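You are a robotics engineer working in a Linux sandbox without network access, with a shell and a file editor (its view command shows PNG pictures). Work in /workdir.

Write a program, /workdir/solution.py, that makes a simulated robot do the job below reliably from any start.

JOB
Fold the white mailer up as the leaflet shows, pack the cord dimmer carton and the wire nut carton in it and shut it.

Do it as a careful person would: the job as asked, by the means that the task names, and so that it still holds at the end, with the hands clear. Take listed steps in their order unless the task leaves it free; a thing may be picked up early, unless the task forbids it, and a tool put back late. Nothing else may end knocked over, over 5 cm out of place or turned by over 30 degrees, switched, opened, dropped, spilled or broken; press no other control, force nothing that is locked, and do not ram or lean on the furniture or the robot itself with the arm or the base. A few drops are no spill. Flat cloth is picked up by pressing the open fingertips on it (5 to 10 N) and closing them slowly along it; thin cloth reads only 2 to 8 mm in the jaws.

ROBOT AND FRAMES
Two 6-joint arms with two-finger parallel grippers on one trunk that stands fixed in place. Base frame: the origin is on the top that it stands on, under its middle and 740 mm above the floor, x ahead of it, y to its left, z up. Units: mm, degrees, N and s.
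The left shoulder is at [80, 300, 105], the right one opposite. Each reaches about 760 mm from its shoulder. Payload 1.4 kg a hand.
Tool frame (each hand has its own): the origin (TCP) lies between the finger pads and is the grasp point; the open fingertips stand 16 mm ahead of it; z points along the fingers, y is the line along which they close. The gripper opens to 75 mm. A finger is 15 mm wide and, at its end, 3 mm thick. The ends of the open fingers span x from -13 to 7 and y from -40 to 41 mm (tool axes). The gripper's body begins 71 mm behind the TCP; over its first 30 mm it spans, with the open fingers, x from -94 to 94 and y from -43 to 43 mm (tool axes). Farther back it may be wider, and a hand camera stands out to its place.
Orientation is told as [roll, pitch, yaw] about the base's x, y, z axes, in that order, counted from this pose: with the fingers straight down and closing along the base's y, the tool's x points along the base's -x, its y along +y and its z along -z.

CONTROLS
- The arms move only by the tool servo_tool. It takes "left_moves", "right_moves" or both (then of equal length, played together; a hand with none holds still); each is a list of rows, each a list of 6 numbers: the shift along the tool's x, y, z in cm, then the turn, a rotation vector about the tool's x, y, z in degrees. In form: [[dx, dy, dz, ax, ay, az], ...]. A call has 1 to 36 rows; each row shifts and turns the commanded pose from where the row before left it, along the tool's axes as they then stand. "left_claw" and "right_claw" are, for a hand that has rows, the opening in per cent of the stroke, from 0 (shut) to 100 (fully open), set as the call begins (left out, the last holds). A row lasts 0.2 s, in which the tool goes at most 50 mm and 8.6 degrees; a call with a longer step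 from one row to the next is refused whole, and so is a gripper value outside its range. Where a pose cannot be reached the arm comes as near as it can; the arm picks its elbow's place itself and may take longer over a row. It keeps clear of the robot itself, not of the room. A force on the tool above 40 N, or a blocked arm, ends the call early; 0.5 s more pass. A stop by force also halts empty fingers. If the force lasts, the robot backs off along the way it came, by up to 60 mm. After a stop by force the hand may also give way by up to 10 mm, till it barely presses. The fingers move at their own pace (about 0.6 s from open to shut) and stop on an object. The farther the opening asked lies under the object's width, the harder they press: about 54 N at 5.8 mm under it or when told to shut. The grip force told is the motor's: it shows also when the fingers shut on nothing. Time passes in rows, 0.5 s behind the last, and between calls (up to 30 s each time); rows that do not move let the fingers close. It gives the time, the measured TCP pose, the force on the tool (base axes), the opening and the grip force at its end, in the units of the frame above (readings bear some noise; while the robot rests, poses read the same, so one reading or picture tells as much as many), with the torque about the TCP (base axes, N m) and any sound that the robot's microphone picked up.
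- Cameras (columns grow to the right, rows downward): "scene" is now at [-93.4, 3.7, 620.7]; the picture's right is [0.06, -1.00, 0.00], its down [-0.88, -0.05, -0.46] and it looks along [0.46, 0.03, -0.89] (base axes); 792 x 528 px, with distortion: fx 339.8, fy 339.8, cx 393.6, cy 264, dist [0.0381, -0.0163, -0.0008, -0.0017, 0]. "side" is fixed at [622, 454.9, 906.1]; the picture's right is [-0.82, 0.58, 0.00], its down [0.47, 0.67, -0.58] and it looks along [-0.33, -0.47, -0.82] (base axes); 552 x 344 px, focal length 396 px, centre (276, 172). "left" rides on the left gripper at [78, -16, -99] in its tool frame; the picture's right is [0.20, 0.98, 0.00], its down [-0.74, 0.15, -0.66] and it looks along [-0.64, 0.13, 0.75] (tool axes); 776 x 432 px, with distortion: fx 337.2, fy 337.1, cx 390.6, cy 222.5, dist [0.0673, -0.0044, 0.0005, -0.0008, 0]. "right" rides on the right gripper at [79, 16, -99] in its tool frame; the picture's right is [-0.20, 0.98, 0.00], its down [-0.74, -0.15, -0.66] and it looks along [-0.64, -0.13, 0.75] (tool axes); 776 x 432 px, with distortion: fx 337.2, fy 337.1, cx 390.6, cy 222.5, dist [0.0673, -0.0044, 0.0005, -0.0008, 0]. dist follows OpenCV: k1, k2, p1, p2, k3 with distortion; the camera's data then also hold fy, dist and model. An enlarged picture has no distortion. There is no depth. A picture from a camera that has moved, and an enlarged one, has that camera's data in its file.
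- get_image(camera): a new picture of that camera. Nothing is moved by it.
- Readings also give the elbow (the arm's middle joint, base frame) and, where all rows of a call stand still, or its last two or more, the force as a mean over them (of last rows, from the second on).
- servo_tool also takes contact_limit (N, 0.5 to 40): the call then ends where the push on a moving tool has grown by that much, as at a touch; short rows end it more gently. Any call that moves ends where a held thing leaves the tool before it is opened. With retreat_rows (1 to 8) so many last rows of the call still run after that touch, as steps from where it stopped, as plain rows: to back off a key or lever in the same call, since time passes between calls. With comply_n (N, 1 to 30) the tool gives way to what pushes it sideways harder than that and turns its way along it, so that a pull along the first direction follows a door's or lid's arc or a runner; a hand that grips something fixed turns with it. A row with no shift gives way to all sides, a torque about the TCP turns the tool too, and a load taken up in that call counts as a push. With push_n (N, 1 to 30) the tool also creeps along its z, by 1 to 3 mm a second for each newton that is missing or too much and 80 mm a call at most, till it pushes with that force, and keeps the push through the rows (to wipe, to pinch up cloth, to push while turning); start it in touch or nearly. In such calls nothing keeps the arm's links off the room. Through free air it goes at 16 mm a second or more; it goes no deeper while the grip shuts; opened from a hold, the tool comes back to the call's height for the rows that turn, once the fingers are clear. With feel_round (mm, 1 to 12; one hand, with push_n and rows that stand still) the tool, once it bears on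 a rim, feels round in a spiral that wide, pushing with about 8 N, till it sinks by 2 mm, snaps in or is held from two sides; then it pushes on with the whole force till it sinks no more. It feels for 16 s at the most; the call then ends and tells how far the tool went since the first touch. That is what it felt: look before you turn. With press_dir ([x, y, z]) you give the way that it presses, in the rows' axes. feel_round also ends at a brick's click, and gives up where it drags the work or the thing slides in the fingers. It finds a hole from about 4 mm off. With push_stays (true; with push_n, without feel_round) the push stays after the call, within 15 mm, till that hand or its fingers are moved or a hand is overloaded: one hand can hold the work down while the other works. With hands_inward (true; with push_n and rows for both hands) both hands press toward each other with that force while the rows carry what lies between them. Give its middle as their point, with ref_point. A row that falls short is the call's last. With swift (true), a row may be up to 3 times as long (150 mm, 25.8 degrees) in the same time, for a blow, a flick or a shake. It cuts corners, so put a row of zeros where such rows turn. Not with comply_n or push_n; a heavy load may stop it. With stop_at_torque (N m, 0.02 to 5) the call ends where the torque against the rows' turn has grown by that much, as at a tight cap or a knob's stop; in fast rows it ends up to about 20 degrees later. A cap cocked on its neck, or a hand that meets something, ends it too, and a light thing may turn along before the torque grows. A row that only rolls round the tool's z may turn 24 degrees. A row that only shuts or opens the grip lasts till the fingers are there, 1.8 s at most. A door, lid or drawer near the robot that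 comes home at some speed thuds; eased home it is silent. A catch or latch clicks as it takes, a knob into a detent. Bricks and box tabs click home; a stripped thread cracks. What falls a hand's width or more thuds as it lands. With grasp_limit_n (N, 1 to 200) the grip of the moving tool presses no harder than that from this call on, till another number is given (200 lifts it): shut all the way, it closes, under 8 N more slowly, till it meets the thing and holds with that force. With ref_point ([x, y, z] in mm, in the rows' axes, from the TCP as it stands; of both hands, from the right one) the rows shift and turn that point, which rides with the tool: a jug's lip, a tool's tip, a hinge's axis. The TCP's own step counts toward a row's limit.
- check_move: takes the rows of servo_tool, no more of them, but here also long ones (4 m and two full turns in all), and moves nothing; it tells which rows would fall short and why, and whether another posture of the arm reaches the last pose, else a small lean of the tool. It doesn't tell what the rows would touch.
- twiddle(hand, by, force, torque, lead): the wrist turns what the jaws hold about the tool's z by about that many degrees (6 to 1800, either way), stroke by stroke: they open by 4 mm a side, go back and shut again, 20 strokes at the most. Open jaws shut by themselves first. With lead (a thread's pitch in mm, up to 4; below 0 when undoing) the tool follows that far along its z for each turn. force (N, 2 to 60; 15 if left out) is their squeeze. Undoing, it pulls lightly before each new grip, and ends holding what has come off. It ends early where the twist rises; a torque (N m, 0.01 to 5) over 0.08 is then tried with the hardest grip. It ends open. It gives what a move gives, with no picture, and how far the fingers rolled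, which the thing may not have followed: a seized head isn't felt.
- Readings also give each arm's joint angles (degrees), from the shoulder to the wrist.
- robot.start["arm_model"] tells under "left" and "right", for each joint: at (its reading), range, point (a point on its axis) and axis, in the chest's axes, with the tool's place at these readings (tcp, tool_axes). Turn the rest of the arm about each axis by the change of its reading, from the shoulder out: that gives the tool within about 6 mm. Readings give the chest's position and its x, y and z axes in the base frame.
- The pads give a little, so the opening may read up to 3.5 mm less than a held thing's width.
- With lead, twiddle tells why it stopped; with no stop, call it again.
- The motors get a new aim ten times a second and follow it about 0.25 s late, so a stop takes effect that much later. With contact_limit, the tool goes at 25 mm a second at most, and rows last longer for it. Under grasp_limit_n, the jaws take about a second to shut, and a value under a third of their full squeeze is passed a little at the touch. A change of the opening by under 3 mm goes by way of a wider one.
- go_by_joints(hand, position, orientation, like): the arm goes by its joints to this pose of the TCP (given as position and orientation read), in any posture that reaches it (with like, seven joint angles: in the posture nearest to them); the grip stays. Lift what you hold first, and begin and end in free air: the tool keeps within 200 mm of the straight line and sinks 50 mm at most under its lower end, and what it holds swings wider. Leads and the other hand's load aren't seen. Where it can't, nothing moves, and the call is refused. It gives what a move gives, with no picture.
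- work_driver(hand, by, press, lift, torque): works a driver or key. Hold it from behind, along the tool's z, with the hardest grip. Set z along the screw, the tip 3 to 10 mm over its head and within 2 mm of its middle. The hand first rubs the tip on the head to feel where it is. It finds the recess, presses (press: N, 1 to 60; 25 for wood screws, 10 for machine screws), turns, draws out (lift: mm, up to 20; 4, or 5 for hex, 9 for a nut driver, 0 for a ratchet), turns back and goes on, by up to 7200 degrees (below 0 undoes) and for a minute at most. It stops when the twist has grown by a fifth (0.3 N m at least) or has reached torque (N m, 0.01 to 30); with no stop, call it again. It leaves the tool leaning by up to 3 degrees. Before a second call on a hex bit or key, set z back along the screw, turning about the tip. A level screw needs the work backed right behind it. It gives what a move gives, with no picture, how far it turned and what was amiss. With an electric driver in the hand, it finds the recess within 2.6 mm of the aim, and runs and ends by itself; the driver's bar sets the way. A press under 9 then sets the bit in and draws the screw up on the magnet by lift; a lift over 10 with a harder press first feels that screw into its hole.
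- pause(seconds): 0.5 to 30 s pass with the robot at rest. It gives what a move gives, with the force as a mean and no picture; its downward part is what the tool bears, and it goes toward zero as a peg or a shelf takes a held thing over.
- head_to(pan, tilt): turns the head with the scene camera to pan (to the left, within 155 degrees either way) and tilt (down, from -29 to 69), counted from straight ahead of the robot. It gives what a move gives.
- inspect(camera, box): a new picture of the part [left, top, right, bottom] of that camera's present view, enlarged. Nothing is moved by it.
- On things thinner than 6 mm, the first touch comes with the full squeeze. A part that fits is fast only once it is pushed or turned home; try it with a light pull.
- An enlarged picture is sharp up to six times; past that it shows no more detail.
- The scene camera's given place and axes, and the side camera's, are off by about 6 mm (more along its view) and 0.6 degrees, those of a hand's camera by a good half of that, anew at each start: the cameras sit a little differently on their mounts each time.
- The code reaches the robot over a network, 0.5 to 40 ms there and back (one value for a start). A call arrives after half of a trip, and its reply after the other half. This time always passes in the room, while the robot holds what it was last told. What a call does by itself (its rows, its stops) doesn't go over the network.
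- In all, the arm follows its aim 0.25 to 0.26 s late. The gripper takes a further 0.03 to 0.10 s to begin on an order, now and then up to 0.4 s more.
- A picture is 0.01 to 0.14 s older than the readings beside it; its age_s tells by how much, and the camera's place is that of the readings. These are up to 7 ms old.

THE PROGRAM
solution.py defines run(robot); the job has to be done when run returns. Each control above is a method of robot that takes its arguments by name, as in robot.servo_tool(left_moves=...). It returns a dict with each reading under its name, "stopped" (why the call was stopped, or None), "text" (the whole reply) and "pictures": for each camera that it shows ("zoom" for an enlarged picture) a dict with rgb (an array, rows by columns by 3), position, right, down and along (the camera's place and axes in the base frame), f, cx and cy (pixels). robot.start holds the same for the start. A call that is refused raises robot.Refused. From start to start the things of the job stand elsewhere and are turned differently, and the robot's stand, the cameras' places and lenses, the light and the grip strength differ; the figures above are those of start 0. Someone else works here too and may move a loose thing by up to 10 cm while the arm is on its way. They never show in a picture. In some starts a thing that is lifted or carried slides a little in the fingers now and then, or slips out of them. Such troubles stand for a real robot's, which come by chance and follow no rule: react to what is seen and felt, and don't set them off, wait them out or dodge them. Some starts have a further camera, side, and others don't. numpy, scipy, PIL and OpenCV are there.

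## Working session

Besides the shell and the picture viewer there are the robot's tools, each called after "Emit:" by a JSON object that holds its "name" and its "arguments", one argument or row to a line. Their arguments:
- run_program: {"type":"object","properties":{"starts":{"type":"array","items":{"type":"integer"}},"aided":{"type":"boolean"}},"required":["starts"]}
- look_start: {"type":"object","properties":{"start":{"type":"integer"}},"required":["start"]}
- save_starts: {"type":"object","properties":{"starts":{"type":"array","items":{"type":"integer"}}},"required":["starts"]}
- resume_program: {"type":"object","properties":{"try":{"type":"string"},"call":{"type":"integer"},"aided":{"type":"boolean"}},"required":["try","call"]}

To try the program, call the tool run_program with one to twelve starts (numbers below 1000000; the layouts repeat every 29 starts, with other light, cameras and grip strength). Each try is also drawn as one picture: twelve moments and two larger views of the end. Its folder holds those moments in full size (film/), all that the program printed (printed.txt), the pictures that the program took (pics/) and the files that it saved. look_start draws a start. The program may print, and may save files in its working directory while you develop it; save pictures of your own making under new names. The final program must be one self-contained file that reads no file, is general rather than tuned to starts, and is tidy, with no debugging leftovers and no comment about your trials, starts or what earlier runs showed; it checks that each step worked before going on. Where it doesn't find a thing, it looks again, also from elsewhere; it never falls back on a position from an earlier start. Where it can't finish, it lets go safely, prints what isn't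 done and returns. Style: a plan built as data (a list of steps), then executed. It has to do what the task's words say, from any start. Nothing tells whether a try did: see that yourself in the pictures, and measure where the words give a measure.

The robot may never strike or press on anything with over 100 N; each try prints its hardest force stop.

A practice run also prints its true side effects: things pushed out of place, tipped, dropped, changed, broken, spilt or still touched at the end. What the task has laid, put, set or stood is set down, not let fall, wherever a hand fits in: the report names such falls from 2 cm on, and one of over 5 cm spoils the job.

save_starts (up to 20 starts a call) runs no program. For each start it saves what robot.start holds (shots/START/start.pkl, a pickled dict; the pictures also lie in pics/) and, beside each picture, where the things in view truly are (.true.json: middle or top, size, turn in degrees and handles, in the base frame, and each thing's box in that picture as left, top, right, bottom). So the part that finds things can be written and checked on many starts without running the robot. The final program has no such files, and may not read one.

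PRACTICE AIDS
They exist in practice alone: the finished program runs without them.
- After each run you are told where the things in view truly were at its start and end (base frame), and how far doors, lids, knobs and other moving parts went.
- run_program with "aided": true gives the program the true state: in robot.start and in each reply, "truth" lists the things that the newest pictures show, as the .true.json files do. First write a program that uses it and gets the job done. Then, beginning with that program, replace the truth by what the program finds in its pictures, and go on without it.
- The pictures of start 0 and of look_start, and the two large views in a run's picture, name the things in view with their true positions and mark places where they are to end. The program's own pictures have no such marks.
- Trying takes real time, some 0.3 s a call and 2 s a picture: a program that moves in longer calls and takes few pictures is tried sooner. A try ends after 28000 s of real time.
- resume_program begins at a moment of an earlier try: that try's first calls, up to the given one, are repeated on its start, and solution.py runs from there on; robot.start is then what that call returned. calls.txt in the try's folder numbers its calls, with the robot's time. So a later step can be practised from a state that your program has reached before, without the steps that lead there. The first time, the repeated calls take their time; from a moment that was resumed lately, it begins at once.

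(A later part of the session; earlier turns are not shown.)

```bash
cd /workdir; ls; ls runs | tail -5; wc -l src/* dev/*
```

```text
__pycache__
dev
mk.sh
pics
runs
shots
show.py
solution.py
src
start0
state
038_start1
039_start1
040_start1
041_start1
042_start1
  149 src/a_geom.py
  141 src/b_rig.py
   40 src/c_card.py
   71 dev/d.py
   30 dev/e1.py
   16 dev/e2.py
   46 dev/e3.py
   30 dev/e4.py
   29 dev/e5.py
   21 dev/e6.py
   37 dev/e7.py
   17 dev/f1.py
   11 dev/f2.py
   18 dev/f3.py
   64 dev/g1.py
   44 dev/g2.py
   42 dev/g3.py
   37 dev/geo.py
   19 dev/hl.py
   33 dev/kin.py
   10 dev/lg.py
   13 dev/lg2.py
   63 dev/lib0.py
   19 dev/mkcal.py
    9 dev/ov.py
   17 dev/s10.py
   11 dev/s11.py
   20 dev/s12.py
  116 dev/sim.py
   14 dev/t1.py
   12 dev/t2.py
   26 dev/tc.py
   40 dev/tc2.py
   30 dev/tc3.py
   15 dev/tg.py
   19 dev/tk.py
   52 dev/vis0.py
 1381 total
```

```bash
cd /workdir; cat src/a_geom.py src/b_rig.py src/c_card.py
```

```text
import cv2
import numpy as np
from scipy.ndimage import map_coordinates
from scipy.optimize import least_squares
from scipy.spatial.transform import Rotation

# ---------------------------------------------------------------- poses

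X, Y, Z = np.eye(3)


def unit(v):
    v = np.asarray(v, float)
    return v / np.linalg.norm(v)


def pose(p=(0, 0, 0), R=np.eye(3)):
    T = np.eye(4)
    T[:3, :3], T[:3, 3] = R, p
    return T


def rot(axis, degrees):
    return cv2.Rodrigues(unit(axis) * np.radians(degrees))[0]


def turn(point, axis, degrees):
    """The turn about a line."""
    R = rot(axis, degrees)
    return pose(np.asarray(point, float) - R @ point, R)


def twist(x):
    return pose(x[:3], cv2.Rodrigues(np.radians(x[3:6]))[0])


def untwist(T):
    return np.r_[T[:3, 3], np.degrees(Rotation.from_matrix(T[:3, :3]).as_rotvec())]


def flat(x, y, yaw):
    return pose((x, y, 0), rot(Z, yaw))


def yaw_of(T):
    return np.degrees(np.arctan2(T[1, 0], T[0, 0]))


def inv(T):
    return pose(-T[:3, :3].T @ T[:3, 3], T[:3, :3].T)


def apply(T, points):
    return np.asarray(points, float) @ T[:3, :3].T + T[:3, 3]


def gap(A, B):
    """Millimetres and degrees between two poses."""
    d = untwist(inv(A) @ B)
    return np.linalg.norm(d[:3]), np.linalg.norm(d[3:])


def line(A, B, mm=30, deg=7):
    """Poses from A (left out) to B, at most mm and deg apart."""
    d, a = gap(A, B)
    n = max(1, int(np.ceil(max(d / mm, a / deg))))
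    step = untwist(inv(A) @ B)
    return [A @ twist(step * (i + 1) / n) for i in range(n)]


def raised(T, dz):
    return pose((0, 0, dz)) @ T


# ---------------------------------------------------------------- arm kinematics

SIDE = {'left': 1, 'right': -1}
LOW = np.array([-148, -88, 2, -88, 2, -118.])
HIGH = np.array([173, 118, 175, 88, 178, 118.])
STIFFNESS = np.array([300, 400, 300, 14, 14, 8.5]) * 1000
UPPER, FORE, FORE_BEND, WRIST, HAND_Z, HAND_X = 264.0, 252.25, 13.76, 74.0, 166.3, 44.0


def joints_for(hand, T):
    """The joint angles for a tool pose; the elbow's is below its range if the pose is too far."""
    s, R = SIDE[hand], T[:3, :3]
    wrist = T[:3, 3] - HAND_Z * R[:, 2] - HAND_X * R[:, 0] - [60, 300 * s, 105]
    swing = np.arctan2(wrist[1], wrist[0])
    out = np.array([np.cos(swing), np.sin(swing), 0])
    across = np.array([-out[1], out[0], 0])
    pitch = (np.arctan2(R[:, 2] @ out, R[2, 2]) + np.pi / 4) % (2 * np.pi) - np.pi / 4
    r, z = wrist @ out - 20 - WRIST * np.sin(pitch), wrist[2] - WRIST * np.cos(pitch)
    c = (r * r + z * z - UPPER ** 2 - FORE ** 2) / (2 * UPPER * FORE)
    bend = np.arccos(np.clip(c, -1, 1))
    shoulder = np.arctan2(r, z) - np.arctan2(FORE * np.sin(bend), UPPER + FORE * np.cos(bend))
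    elbow = bend + np.radians(FORE_BEND)
    back = np.sin(pitch) * Z - np.cos(pitch) * out
    roll = np.arctan2(R[:, 1] @ back, -R[:, 0] @ back)
    tilt = np.pi / 2 + s * np.arcsin(np.clip(R[:, 2] @ across, -1, 1))
    q = np.degrees([-s * swing, shoulder, elbow, pitch - shoulder - elbow, tilt, -s * roll])
    if abs(c) > 1:
        q[2] = -100
    return q


def links(hand, q):
    """The frames from the arm's foot to its tool."""
    s = SIDE[hand]
    frames = [pose((60, 300 * s, 105), rot(Z, -s * q[0]))]
    for p, axis, angle in (((20, 0, 0), Y, q[1]), ((0, 0, UPPER), Y, q[2] - FORE_BEND),
                           ((0, 0, FORE), Y, q[3] + FORE_BEND), ((0, 0, WRIST), X, -s * (q[4] - 90)),
                           ((0, 0, 0), Z, -s * q[5]), ((HAND_X, 0, HAND_Z), Z, 0)):
        frames.append(frames[-1] @ pose(p, rot(axis, angle)))
    return frames


def read_pose(reply, hand):
    R = Rotation.from_euler('xyz', reply[hand + '_orientation'], degrees=True).as_matrix()
    return pose(reply[hand + '_position'], R @ np.diag([-1., 1., -1.]))


class Arm:
    """One arm, with what its readings are off by: in the joints, at the foot and at the camera."""

    def __init__(self, hand):
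        self.hand = hand
        self.errors = np.zeros((3, 6))

    def joints(self, T):
        return joints_for(self.hand, inv(twist(self.errors[1])) @ T) - self.errors[0]

    def at(self, q):
        return twist(self.errors[1]) @ links(self.hand, q + self.errors[0])[-1]

    def margin(self, T):
        q = self.joints(T)
        return min((q - LOW).min(), (HIGH - q).min())

    def true(self, reading):
        return self.at(joints_for(self.hand, reading))

    def reading(self, T):
        return links(self.hand, self.joints(T))[-1]

    def loaded(self, T, force, at=(1, 0, 16)):
        """Where to aim so that the soft joints rest at T while the tool's point `at` exerts this force."""
        q, point = self.joints(T), apply(T, at)
        slope = np.array([apply(self.at(q + 0.01 * e), at) - point for e in np.eye(6)]) / np.radians(0.01)
        return self.at(q + np.degrees(slope @ force / STIFFNESS))


# ---------------------------------------------------------------- driving the arms

TIP = (1, 0, 16)


class Trouble(Exception):
    """A step did not go as it should."""


class Rig:
    """The robot, commanded in true poses."""

    def __init__(self, robot):
        self.robot, self.reply = robot, robot.start
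        self.arm = {h: Arm(h) for h in SIDE}
        self.aim = {h: read_pose(self.reply, h) for h in SIDE}

    def now(self, hand):
        return self.arm[hand].true(read_pose(self.reply, hand))

    def goal(self, hand):
        return self.arm[hand].true(self.aim[hand])

    def width(self, hand):
        return self.reply[hand + '_width']

    def play(self, paths, widths=None, **options):
        """Runs one list of poses for each hand; tells whether all were run."""
        rows = {}
        for hand, path in paths.items():
            if min(self.arm[hand].margin(T) for T in path) < 0:
                raise Trouble('a pose is out of the %s arm\'s reach' % hand)
            rows[hand] = [self.arm[hand].reading(T) for T in path]
        count = max(len(r) for r in rows.values())
        for first in range(0, count, 36):
            call = dict(options)
            for hand, aims in rows.items():
                call[hand + '_moves'] = []
                for k in range(first, min(first + 36, count)):
                    aim = aims[min(k, len(aims) - 1)]
                    step = untwist(inv(self.aim[hand]) @ aim) * [.1, .1, .1, 1, 1, 1]
                    call[hand + '_moves'].append([float(v) for v in step])
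                    self.aim[hand] = aim
                if widths and hand in widths:
                    call[hand + '_claw'] = float(np.clip(widths[hand] / 0.75, 0, 100))
            self.reply = self.robot.servo_tool(**call)
            short = 'out of reach' in self.reply['text']
            if self.reply['stopped'] or short:
                for hand in rows:
                    self.aim[hand] = read_pose(self.reply, hand)
                if short:
                    raise Trouble('an arm fell short of its pose')
                return False
        return True

    def go(self, hand, *poses, width=None, mm=30, deg=7, **options):
        """Moves one hand straight through the poses."""
        path = [self.goal(hand)]
        for T in poses:
            path += line(path[-1], T, mm, deg)
        return self.play({hand: path[1:]}, None if width is None else {hand: width}, **options)

    def grip(self, hand, width, force=200, rows=3):
        self.play({hand: [self.goal(hand)] * rows}, {hand: width}, grasp_limit_n=force)

    def go_both(self, targets, widths=None, mm=30, deg=7):
        """Moves the hands straight to their poses, at the same time."""
        return self.play({h: line(self.goal(h), T, mm, deg) for h, T in targets.items()}, widths)

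    def travel(self, targets, widths=None):
        """Moves the hands through free air, joint by joint."""
        paths = {}
        for hand, T in targets.items():
            arm = self.arm[hand]
            a, b = arm.joints(self.goal(hand)), arm.joints(T)
            for n in range(1, 200):
                paths[hand] = [arm.at(a + (b - a) * k / n) for k in range(n + 1)]
                if all(np.less(gap(A, B), (42, 8)).all() for A, B in zip(paths[hand], paths[hand][1:])):
                    break
            del paths[hand][0]
        return self.play(paths, widths)

    def steer(self, paths, axes=(1, 1, 1), rows=4, rounds=3, most=30):
        """Follows the paths against a load: along `axes`, what the tips trail by is added to the aim."""
        lead = {h: np.zeros(3) for h in paths}
        count = max(len(p) for p in paths.values())
        for first in range(0, count + rounds * rows, rows):
            parts = {h: p[first:first + rows] or p[-1:] for h, p in paths.items()}
            self.play({h: [pose(lead[h]) @ T for T in part] for h, part in parts.items()})
            trail = {h: (apply(part[-1], TIP) - apply(self.now(h), TIP)) * axes for h, part in parts.items()}
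            worst = max(np.linalg.norm(t) for t in trail.values())
            if first + rows >= count and worst < 1.2:
                break
            for hand in paths:
                lead[hand] += trail[hand]
                lead[hand] *= min(1, most / (np.linalg.norm(lead[hand]) + 1e-9))
        return worst

    def wait(self, seconds):
        self.reply = self.robot.pause(seconds=seconds)


def tool(point, side, lean=(0, 0), at=TIP):
    """The tool pose that has its point `at` on `point`, its x toward `side`, and leans toward x and y."""
    z = -unit([np.tan(np.radians(lean[0])), np.tan(np.radians(lean[1])), 1])
    x = unit(np.asarray(side, float) - z * (z @ side))
    R = np.column_stack([x, np.cross(z, x), z])
    return pose(np.asarray(point, float) - R @ at, R)


def toward(azimuth):
    return np.array([np.cos(np.radians(azimuth)), np.sin(np.radians(azimuth)), 0])


def leaning(azimuth, tilt, spin):
    """The axes of a tool that stands with its x toward `spin` and is then leant toward `azimuth`."""
    return rot(toward(azimuth + 90), tilt) @ np.column_stack([toward(spin), toward(spin - 90), -Z])


def placed(point, R, at=TIP):
    return pose(np.asarray(point, float) - R @ at, R)


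def pointing(point, back, side):
    """The tool with its tip on `point`, its wrist toward `back` and its x toward `side`."""
    z = -unit(back)
    x = unit(np.asarray(side, float) - z * (z @ side))
    return placed(point, np.column_stack([x, np.cross(z, x), z]))


def poking(point, normal, R):
    """The shut tool with its tip against a face at `point`."""
    tip = np.array([(x, y, 16) for x in (-4, 7) for y in (-2, 2)]) @ R.T
    middle = tip.mean(0)
    return pose(point - middle + normal * ((middle - tip) @ normal).max(), R)


def backed(T, mm):
    return T @ pose((0, 0, -mm))


# ---------------------------------------------------------------- the mailer
# Its frame lies under the middle of its floor, x toward the front wall. Outlines are those of the flat blank.

def both_halves(half):
    return half + [(x, -y) for x, y in reversed(half)]


def mailer_panels():
    """For each panel: its parent, a point on its crease, the crease's axis and its outline."""
    panels = {
        'floor': (None, None, None, both_halves([(51.5, 88.3), (-51.5, 88.3)])),
        'front': ('floor', (51.5, 0), -Y, both_halves([(114.6, 86.5), (51.5, 86.5)])),
        'back': ('floor', (-51.5, 0), Y, both_halves([(-51.5, 86.5), (-114.5, 86.5)])),
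        'lid': ('back', (-114.5, 0), Y, both_halves([(-114.5, 78.5), (-213.6, 78.5)])),
        'flap': ('lid', (-213.6, 0), Y, both_halves([(-213.6, 72.7), (-252, 72.7), (-266, 66.8), (-271.9, 53)]))}
    ear = [(112.8, 85), (111.3, 108.3), (97, 132.7), (54.5, 132.7), (54.5, 85)]
    for hand, s in SIDE.items():
        for name, parent, y, outline in (
                ('front ear', 'front', 85, ear),
                ('back ear', 'back', 85, [(-x, y) for x, y in reversed(ear)]),
                ('outer', 'floor', 88.3, [(53.4, 88.3), (53.4, 151.3), (-53.4, 151.3), (-53.4, 88.3)]),
                ('top', hand + ' outer', 151.3, [(49.4, 151.3), (49.4, 158), (-49.4, 158), (-49.4, 151.3)]),
                ('inner', hand + ' top', 158, [(49.4, 158), (46.3, 219.65), (-46.3, 219.65), (-49.4, 158)]),
                ('wing', 'lid', 77, [(-117, 77), (-122, 94), (-131, 108), (-144, 121), (-160, 131.1), (-189.2, 131.1),
                                     (-208.5, 77)])):
            panels[hand + ' ' + name] = (parent, (0, s * y), s * X, [(a, s * b) for a, b in outline[::s]])
    return panels


PANELS = mailer_panels()


def folded(angles):
    """For each panel, the pose that takes it from the flat blank to where these crease angles put it."""
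    frames = {}
    for name, (parent, point, axis, _) in PANELS.items():
        frames[name] = frames[parent] @ turn((*point, 1.5), axis, angles.get(name, 0)) if parent else np.eye(4)
    return frames
```

```bash
cd /workdir; cat dev/d.py dev/g1.py dev/g2.py dev/g3.py
```

```text
import pickle, json
np.set_printoptions(precision=1, suppress=True, linewidth=170)
def thing(g, n):
    for t in g.reply.get('truth') or []:
        if t['name'] == n: return t
def tmailer(g):
    t = thing(g, 'white mailer'); return flat(t['centre'][0], t['centre'][1], t['yaw'] - 90)
def angs(g):
    t = thing(g, 'white mailer')
    return 'M %s ' % (t and (t['centre'], t['yaw'], t['tilt']),) + ' '.join('%s=%.1f' % (''.join(w[:2] for w in t['name'].split()[2:]), t['now']) for t in g.reply.get('truth') or [] if 'now' in t and abs(t['now']) > 2.9)
def rep(g, h, M, tag='', at=(1, 0, 16)):
    T = inv(M) @ g.now(h); C = inv(M) @ g.goal(h)
    print(tag, 't%.1f' % g.reply['t'], h[0], apply(T, at), 'lag', apply(T, at) - apply(C, at), untwist(pose(R=T[:3, :3] @ C[:3, :3].T))[3:], 'F', M[:3, :3].T @ g.reply[h + '_ft_force'], 'w', g.width(h), g.reply[h + '_grasp_force'], g.reply['stopped'] or '', angs(g))
def rig1(robot):
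    g = Rig(robot); c = pickle.load(open('/workdir/state/cal1.pkl', 'rb'))
    for h in SIDE: g.arm[h].errors = c[h]
    restore(g)
    return g
def zoomat(g, P, size=120, cam='scene'):
    c = g.lastcam = getattr(g, 'lastcam', None) or g.robot.get_image(camera=cam)['pictures'][cam]
    d = np.asarray(P, float) - c['position']; u = c['cx'] + c['f'] * (d @ c['right']) / (d @ c['along']); v = c['cy'] + c['f'] * (d @ c['down']) / (d @ c['along'])
    H, W = c['rgb'].shape[:2]; u = np.clip(u, size / 2, W - size / 2); v = np.clip(v, size / 3, H - size / 3)
    g.robot.inspect(camera=cam, box=[int(u - size / 2), int(v - size / 3), int(u + size / 2), int(v + size / 3)])
_play = Rig.play
def _p(self, *a, **k):
    try: r = _play(self, *a, **k)
    except Trouble:
        print('  TEXT', [l for l in self.reply['text'].split('\n') if 'reach' in l]); raise
    t = [l for l in self.reply['text'].split('\n') if not l.startswith(('t:', 'left_', 'right_', 'chest', 'head', 'truth')) and 'joints allow' not in l]
    t = ' | '.join(t)[:420]
    if t and t != getattr(self, 'lasttext', None): print('  TEXT', t)
    self.lasttext = t
    return r
Rig.play = _p

import glob, os, time
def key(r): return (round(r['t'], 1),) + tuple(np.round(r['left_position'], 0)) + tuple(np.round(r['right_position'], 0))
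def restore(g):
    if g.reply['t'] == 0: return
    for f in sorted(glob.glob('/workdir/runs/*/aims.pkl'), reverse=True):
        try: d = pickle.load(open(f, 'rb'))
        except Exception: continue
        for k, v in d.items():
            if abs(k[0] - g.reply['t']) < 3 and np.allclose(k[1:], key(g.reply)[1:], atol=1.1):
                best = min(d, key=lambda k: abs(k[0] - g.reply['t']) + np.abs(np.subtract(k[1:], key(g.reply)[1:])).sum())
                g.aim = d[best]; print('restored', f, best[0]); return
    print('NOT restored')
_aims = {}; _log = []
_play2 = Rig.play
def _p2(self, *a, **k):
    r = _play2(self, *a, **k); _log.append((dict(self.aim), {n: v for n, v in self.reply.items() if n not in ('pictures', 'text', 'truth')})); pickle.dump(_log, open('log.pkl', 'wb')); _aims[key(self.reply)] = dict(self.aim); pickle.dump(_aims, open('aims.pkl', 'wb')); return r
Rig.play = _p2
_wait = Rig.wait
def _w(self, s):
    _wait(self, s); _aims[key(self.reply)] = dict(self.aim); pickle.dump(_aims, open('aims.pkl', 'wb'))
Rig.wait = _w
def snap(g, P=(280, 0, 60), size=330):
    zoomat(g, P, size)
    try: g.robot.get_image(camera='side')
    except Exception: pass
def tlook(g):
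    g.reply = dict(g.reply, truth=g.robot.get_image(camera='scene')['truth']); print('LOOK t%.1f' % g.reply['t'], angs(g)); return tmailer(g)

def checked(robot):
    st = robot.servo_tool
    def f(**k):
        r = robot.check_move(**{n: v for n, v in k.items() if n.endswith('_moves')})
        if 'short' in r['text'] and not r['text'].startswith('All'): print('  CHECK', r['text'][:400].replace('\n', ' | '))
        return st(**k)
    robot.servo_tool = f

HOME = {h: tool([340, 340 * s, 110], -X) for h, s in SIDE.items()}
def drag(g, M, goal, depth=3):
    P = {h: tool([0, 118 * s, 3], -X, (0, 0)) for h, s in SIDE.items()}
    g.travel({h: raised(M @ P[h], 60) for h in SIDE}, {h: 30 for h in SIDE})
    g.go_both({h: raised(M @ P[h], -depth) for h in SIDE})
    path = line(M, goal, 12, 3)
    g.steer({h: [raised(K @ P[h], -depth) for K in path] for h in SIDE}, (1, 1, 0))
    for h in SIDE: rep(g, h, goal, 'dragged')
    g.go_both({h: raised(goal @ P[h], -depth) for h in SIDE})
    g.go_both({h: raised(goal @ P[h], 60) for h in SIDE})
def roll(g, M, top=13, lim=13, d=14):
    h = 'left'
    P = lambda a, w, d, x=44: M @ tool([x, 40, 3 - d], Y, (-a, 0), (1, -w / 2, 16))
    g.travel({h: P(-2.5, 75, -50)}, {h: 75}); g.go(h, P(-2.5, 75, -8), P(-2.5, 75, 0), P(-2.5, 75, d))
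    g.grip(h, 45, lim, 1); w = g.width(h); rep(g, h, M, 'closed', (1, -w / 2, 16))
    x = apply(inv(M) @ g.now(h), (1, -w / 2, 16))[0]
    g.go(h, P(top, w, d, x), deg=3); rep(g, h, M, 'roll', (1, -g.width(h) / 2, 16))
    g.wait(5)
    g.go(h, P(top * .5, g.width(h), 12, x), deg=4)
    g.go(h, P(top * .5, 75, 10, x), width=75, grasp_limit_n=200)
    g.go(h, P(top * .4, 75, -2, x), P(0, 75, -50, x))
def front(g, M):
    h, o = 'left', 'right'
    B = M @ placed([-175, -110, 3], leaning(240, 8, 150))
    G = pointing([51.5 + 35, 66, 1.5], toward(30), toward(120))
    W = lambda a: M @ folded({'front': a})['front'] @ G
    R = (inv(M) @ W(40))[:3, :3]
    low = (7, -18, 16) if R[2, 1] > 0 else (7, 18, 16)
    E = lambda x, z: M @ placed([x, 70, z], R, low)
    g.travel({o: raised(B, 50), h: E(126, 40)}, {o: 10, h: 30})
    g.go_both({o: raised(B, -8), h: E(124, -0.5)}); rep(g, o, M, 'B'); rep(g, h, M, 'A', low)
    g.go(h, E(106, -0.5), mm=5); rep(g, h, M, 'under', low)
    g.go(h, W(40), mm=6); rep(g, h, M, 'in'); snap(g)
    g.grip(h, 0); rep(g, h, M, 'pinch')
    g.play({h: [raised(W(a), -6) for a in np.linspace(45, 142, 16)]}); rep(g, h, M, 'fold'); snap(g)
    g.wait(9); rep(g, h, M, 'held')
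    g.play({h: [raised(W(a), -2) for a in np.linspace(136, 84, 9)]}); rep(g, h, M, 'back')
    g.go(o, raised(B, 60))
G = pointing([51.5 + 35, 66, 1.5], toward(30), toward(120))
def level(T): return flat(T[0, 3], T[1, 3], yaw_of(T))
def swing(g, M):
    h, o = 'left', 'right'
    grip = folded({'front': 84})['front'] @ G
    goal = flat(322, -5, -4)
    B = placed([-94, -68, 3], leaning(221, 40, 292))
    g.play({h: [K @ grip for K in line(M, goal, 10, 3)]})
    M = level(g.now(h) @ inv(grip)); print('est', M[:2, 3], yaw_of(M)); rep(g, h, M, 'shifted')
    g.travel({o: raised(M @ B, 60)}, {o: 0}); g.go(o, M @ B); g.go(o, M @ turn(apply(B, (1, 0, -209)), toward(311), -4.5) @ raised(B, -4)); rep(g, o, M, 'B')
    def S(phi, strut=14):
        K = M @ turn([-51.5, 0, 1.5], -Y, phi) @ pose((-strut, 0, 0))
        return K @ folded({'front': 84 - .45 * phi})['front'] @ G
    g.go(h, S(0), mm=6); rep(g, h, M, 'strut')
    for k in range(0, 100, 26):
        g.play({h: [S(p) for p in np.linspace(k + 5, k + 26, 5)]}); rep(g, h, M, 'swing')
    snap(g); g.wait(9); rep(g, h, M, 'held'); rep(g, o, M, 'B')
    g.play({h: [S(p, 10) for p in np.linspace(98, 62, 8)]})
    g.go(o, M @ B, raised(M @ B, 8), backed(raised(M @ B, 8), 60), pose((0, -150, 0)) @ backed(raised(M @ B, 8), 60))
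    g.play({h: [S(p, 0) for p in np.linspace(55, 0, 12)]}); rep(g, h, M, 'down')
    g.go(h, M @ grip, width=30); g.go(h, backed(M @ grip, 70))
def run(robot):
    g = rig1(robot); M = flat(275, -3, 27)
    g.go('right', raised(g.goal('right'), 70))
    swing(g, M); M = tlook(g); snap(g)
def wedge(g, M):
    h, o = 'left', 'right'
    B = M @ placed([-175, -110, 3], leaning(240, 8, 150))
    W = lambda a: M @ folded({'front': a})['front'] @ G
    R = (inv(M) @ W(40))[:3, :3]
    low = (7, -18, 16) if R[2, 1] > 0 else (7, 18, 16)
    E = lambda x, z: M @ placed([x, 70, z], R, low)
    g.travel({o: raised(B, 50), h: E(126, 40)}, {o: 10, h: 30})
    g.go_both({o: raised(B, -8), h: E(124, -0.5)})
    g.go(h, E(106, -0.5), mm=5)
    g.go(h, W(40), mm=6)
    g.grip(h, 0); rep(g, h, M, 'pinch')
    g.play({h: [raised(W(a), -4) for a in np.linspace(45, 80, 6)]}); rep(g, h, M, 'fold')
    g.go(o, raised(B, 60))
def swing(g, M):
    h, o = 'left', 'right'
    A = g.arm[h]; CREASE = np.array([51.5, 0, 1.5])
    grip = inv(M @ folded({'front': 80})['front']) @ g.now(h)
    def W(M, c, wall): return M @ pose(c - CREASE) @ folded({'front': wall})['front'] @ grip
    def arc(phi): return np.array([-51.5 + 103 * np.cos(np.radians(phi)), 0, 1.5 + 103 * np.sin(np.radians(phi))])
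    def wall(phi): return np.interp(phi, [0, 50, 85, 120, 141], [80, 72, 76, 98, 114])
    def crease(M): return apply(inv(M) @ g.now(h) @ inv(grip), CREASE)
    at = apply(inv(grip), CREASE + [0, 60, 0])
    goal = flat(322, -5, -4)
    B = placed([-94, -64, 3], leaning(221, 40, 292))
    g.play({h: [W(K, CREASE, 80) for K in line(M, goal, 12, 4)]})
    M = level(g.now(h) @ inv(W(np.eye(4), CREASE, 80)))
    g.travel({o: raised(M @ B, 60)}, {o: 0}); g.go(o, M @ B); g.go(o, g.arm[o].loaded(M @ B, -18 * Z))
    def L(phi, strut, push, slide=0):
        return A.loaded(W(M, arc(phi) + slide * X, wall(phi)), M[:3, :3] @ rot(-Y, phi) @ [-strut, 0, push], at)
    g.play({h: [L(p, 4 + p / 60, 1 + p / 50, -6) for p in np.linspace(6, 117, 19)]}); print(crease(M), angs(g))
    g.go(o, M @ B, backed(M @ B, 55), pose((0, -45, 125)) @ backed(M @ B, 55), placed((270, -300, 150), leaning(180, 30, 240)))
    g.play({h: [L(p, 5, 4, -4) for p in np.linspace(122, 141, 4)]}); print(crease(M), angs(g))
    rep(g, h, M, 'shut'); g.wait(9)
    g.play({h: [L(p, 5, 1, 4) for p in np.linspace(135, 100, 6)]}); print(crease(M), angs(g))
    g.play({h: [L(p, 5, -1.5, 8) for p in np.linspace(95, 55, 8)]}); print(crease(M), angs(g))
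    end, M = M, flat(305, -10, 0); Ms = [end @ twist(untwist(inv(end) @ M) * u) for u in np.linspace(0, 1, 10)[1:]]
    g.play({h: [W(K, arc(p), wall(p)) for K, p in zip(Ms, np.linspace(48, 0, 9))]}); rep(g, h, M, 'down')
    g.play({h: [raised(W(M, CREASE, a), -4) for a in np.linspace(85, 120, 6)]}); rep(g, h, M, 'front')
    g.wait(9); snap(g)
    g.go(h, W(M, CREASE, 75)); g.grip(h, 60); tlook(g)
def run(robot):
    g = rig1(robot); checked(robot); M = flat(275, -3, 27)
    wedge(g, M); swing(g, flat(273, -2, 27))
OTHER = {'left': 'right', 'right': 'left'}
PARK = {h: placed((270, 300 * s, 150), leaning(180, 30, 180 - 60 * s)) for h, s in SIDE.items()}
def mirror(T):
    F = np.diag([1., -1, 1, 1]); return F @ T @ F
def sided(hand, T): return T if hand == 'left' else mirror(T)
def spin(g, M):
    h = 'left'; F = folded({'front': 72})['front']
    g.go(h, M @ F @ G); g.grip(h, 0)
    grip = inv(M) @ g.now(h)
    g.play({h: [flat(300, 0, a) @ grip for a in np.linspace(7, 116, 16)]})
    M = level(g.now(h) @ inv(grip)); print('est', M[:2, 3], yaw_of(M), angs(g))
    G2 = pointing([51.5 + 35, -25, 1.5], toward(0), toward(-90))
    g.grip(h, 40, rows=2); g.go(h, backed(g.goal(h), 70))
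    g.travel({h: backed(M @ F @ G2, 70)}); g.go(h, M @ F @ G2); g.grip(h, 0)
    grip = inv(M) @ g.now(h)
    g.play({h: [K @ grip for K in line(M, flat(285, 0, 180), 12, 6)]})
    M = level(g.now(h) @ inv(grip)); print('est', M[:2, 3], yaw_of(M), angs(g))
    g.grip(h, 40, rows=2); g.go(h, backed(g.goal(h), 70))
    return M
def press(g, o, N):
    B = N @ sided(o, placed((0, 130, 3), leaning(90, 28, 90)))
    g.travel({o: backed(B, 70)}, {o: 60}); g.go(o, B); g.go(o, g.arm[o].loaded(B, -16 * Z)); return B
def ear(g, h, wall, M, lean=70, top=168):
    s = -SIDE[h]; name = ('left ' if s > 0 else 'right ') + wall + ' ear'; sg = 1 if wall == 'front' else -1
    x = np.array({'front': [104, 22, 113, 70, 22, 90], 'back': [140, 32, 74, 165, 42, 98]}[wall], float)
    N = M @ flat(0, 0, 180)
    def P(a, off=0):
        F = M @ folded({wall: lean, name: a})[name]; u = np.clip(a / 170, 0, 1)
        R = (N @ sided(h, pose(R=leaning(*(x[:3] * (1 - u) + x[3:] * u)))))[:3, :3]
        return poking(apply(F, (sg * (51.5 + 27), s * (85 + 36), -off)), F[:3, 2], R)
    g.travel({h: pose(N[:3, 1] * 30 * SIDE[h]) @ backed(P(0, 22), 60)}, {h: 0}); g.go(h, P(0, 22), P(0, 8))
    g.play({h: [P(a) for a in np.linspace(0, 90, 7)]}); rep(g, h, M, wall)
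    g.play({h: [P(a) for a in np.linspace(105, top, 6)]}); rep(g, h, M, wall)
    g.wait(2); snap(g)
    g.play({h: [P(a) for a in np.linspace(top - 15, 120, 4)]}); g.go(h, raised(P(115), 75)); tlook(g)
def run(robot):
    g = rig1(robot); checked(robot); M = spin(g, flat(309, -14, 0)); N = M @ flat(0, 0, 180)
    for h in SIDE:
        o = OTHER[h]; g.travel({h: PARK[h]}); B = press(g, o, N)
        ear(g, h, 'back', M); ear(g, h, 'front', M)
        g.go(o, B, backed(B, 70))
    g.travel(PARK); snap(g); tlook(g)
```

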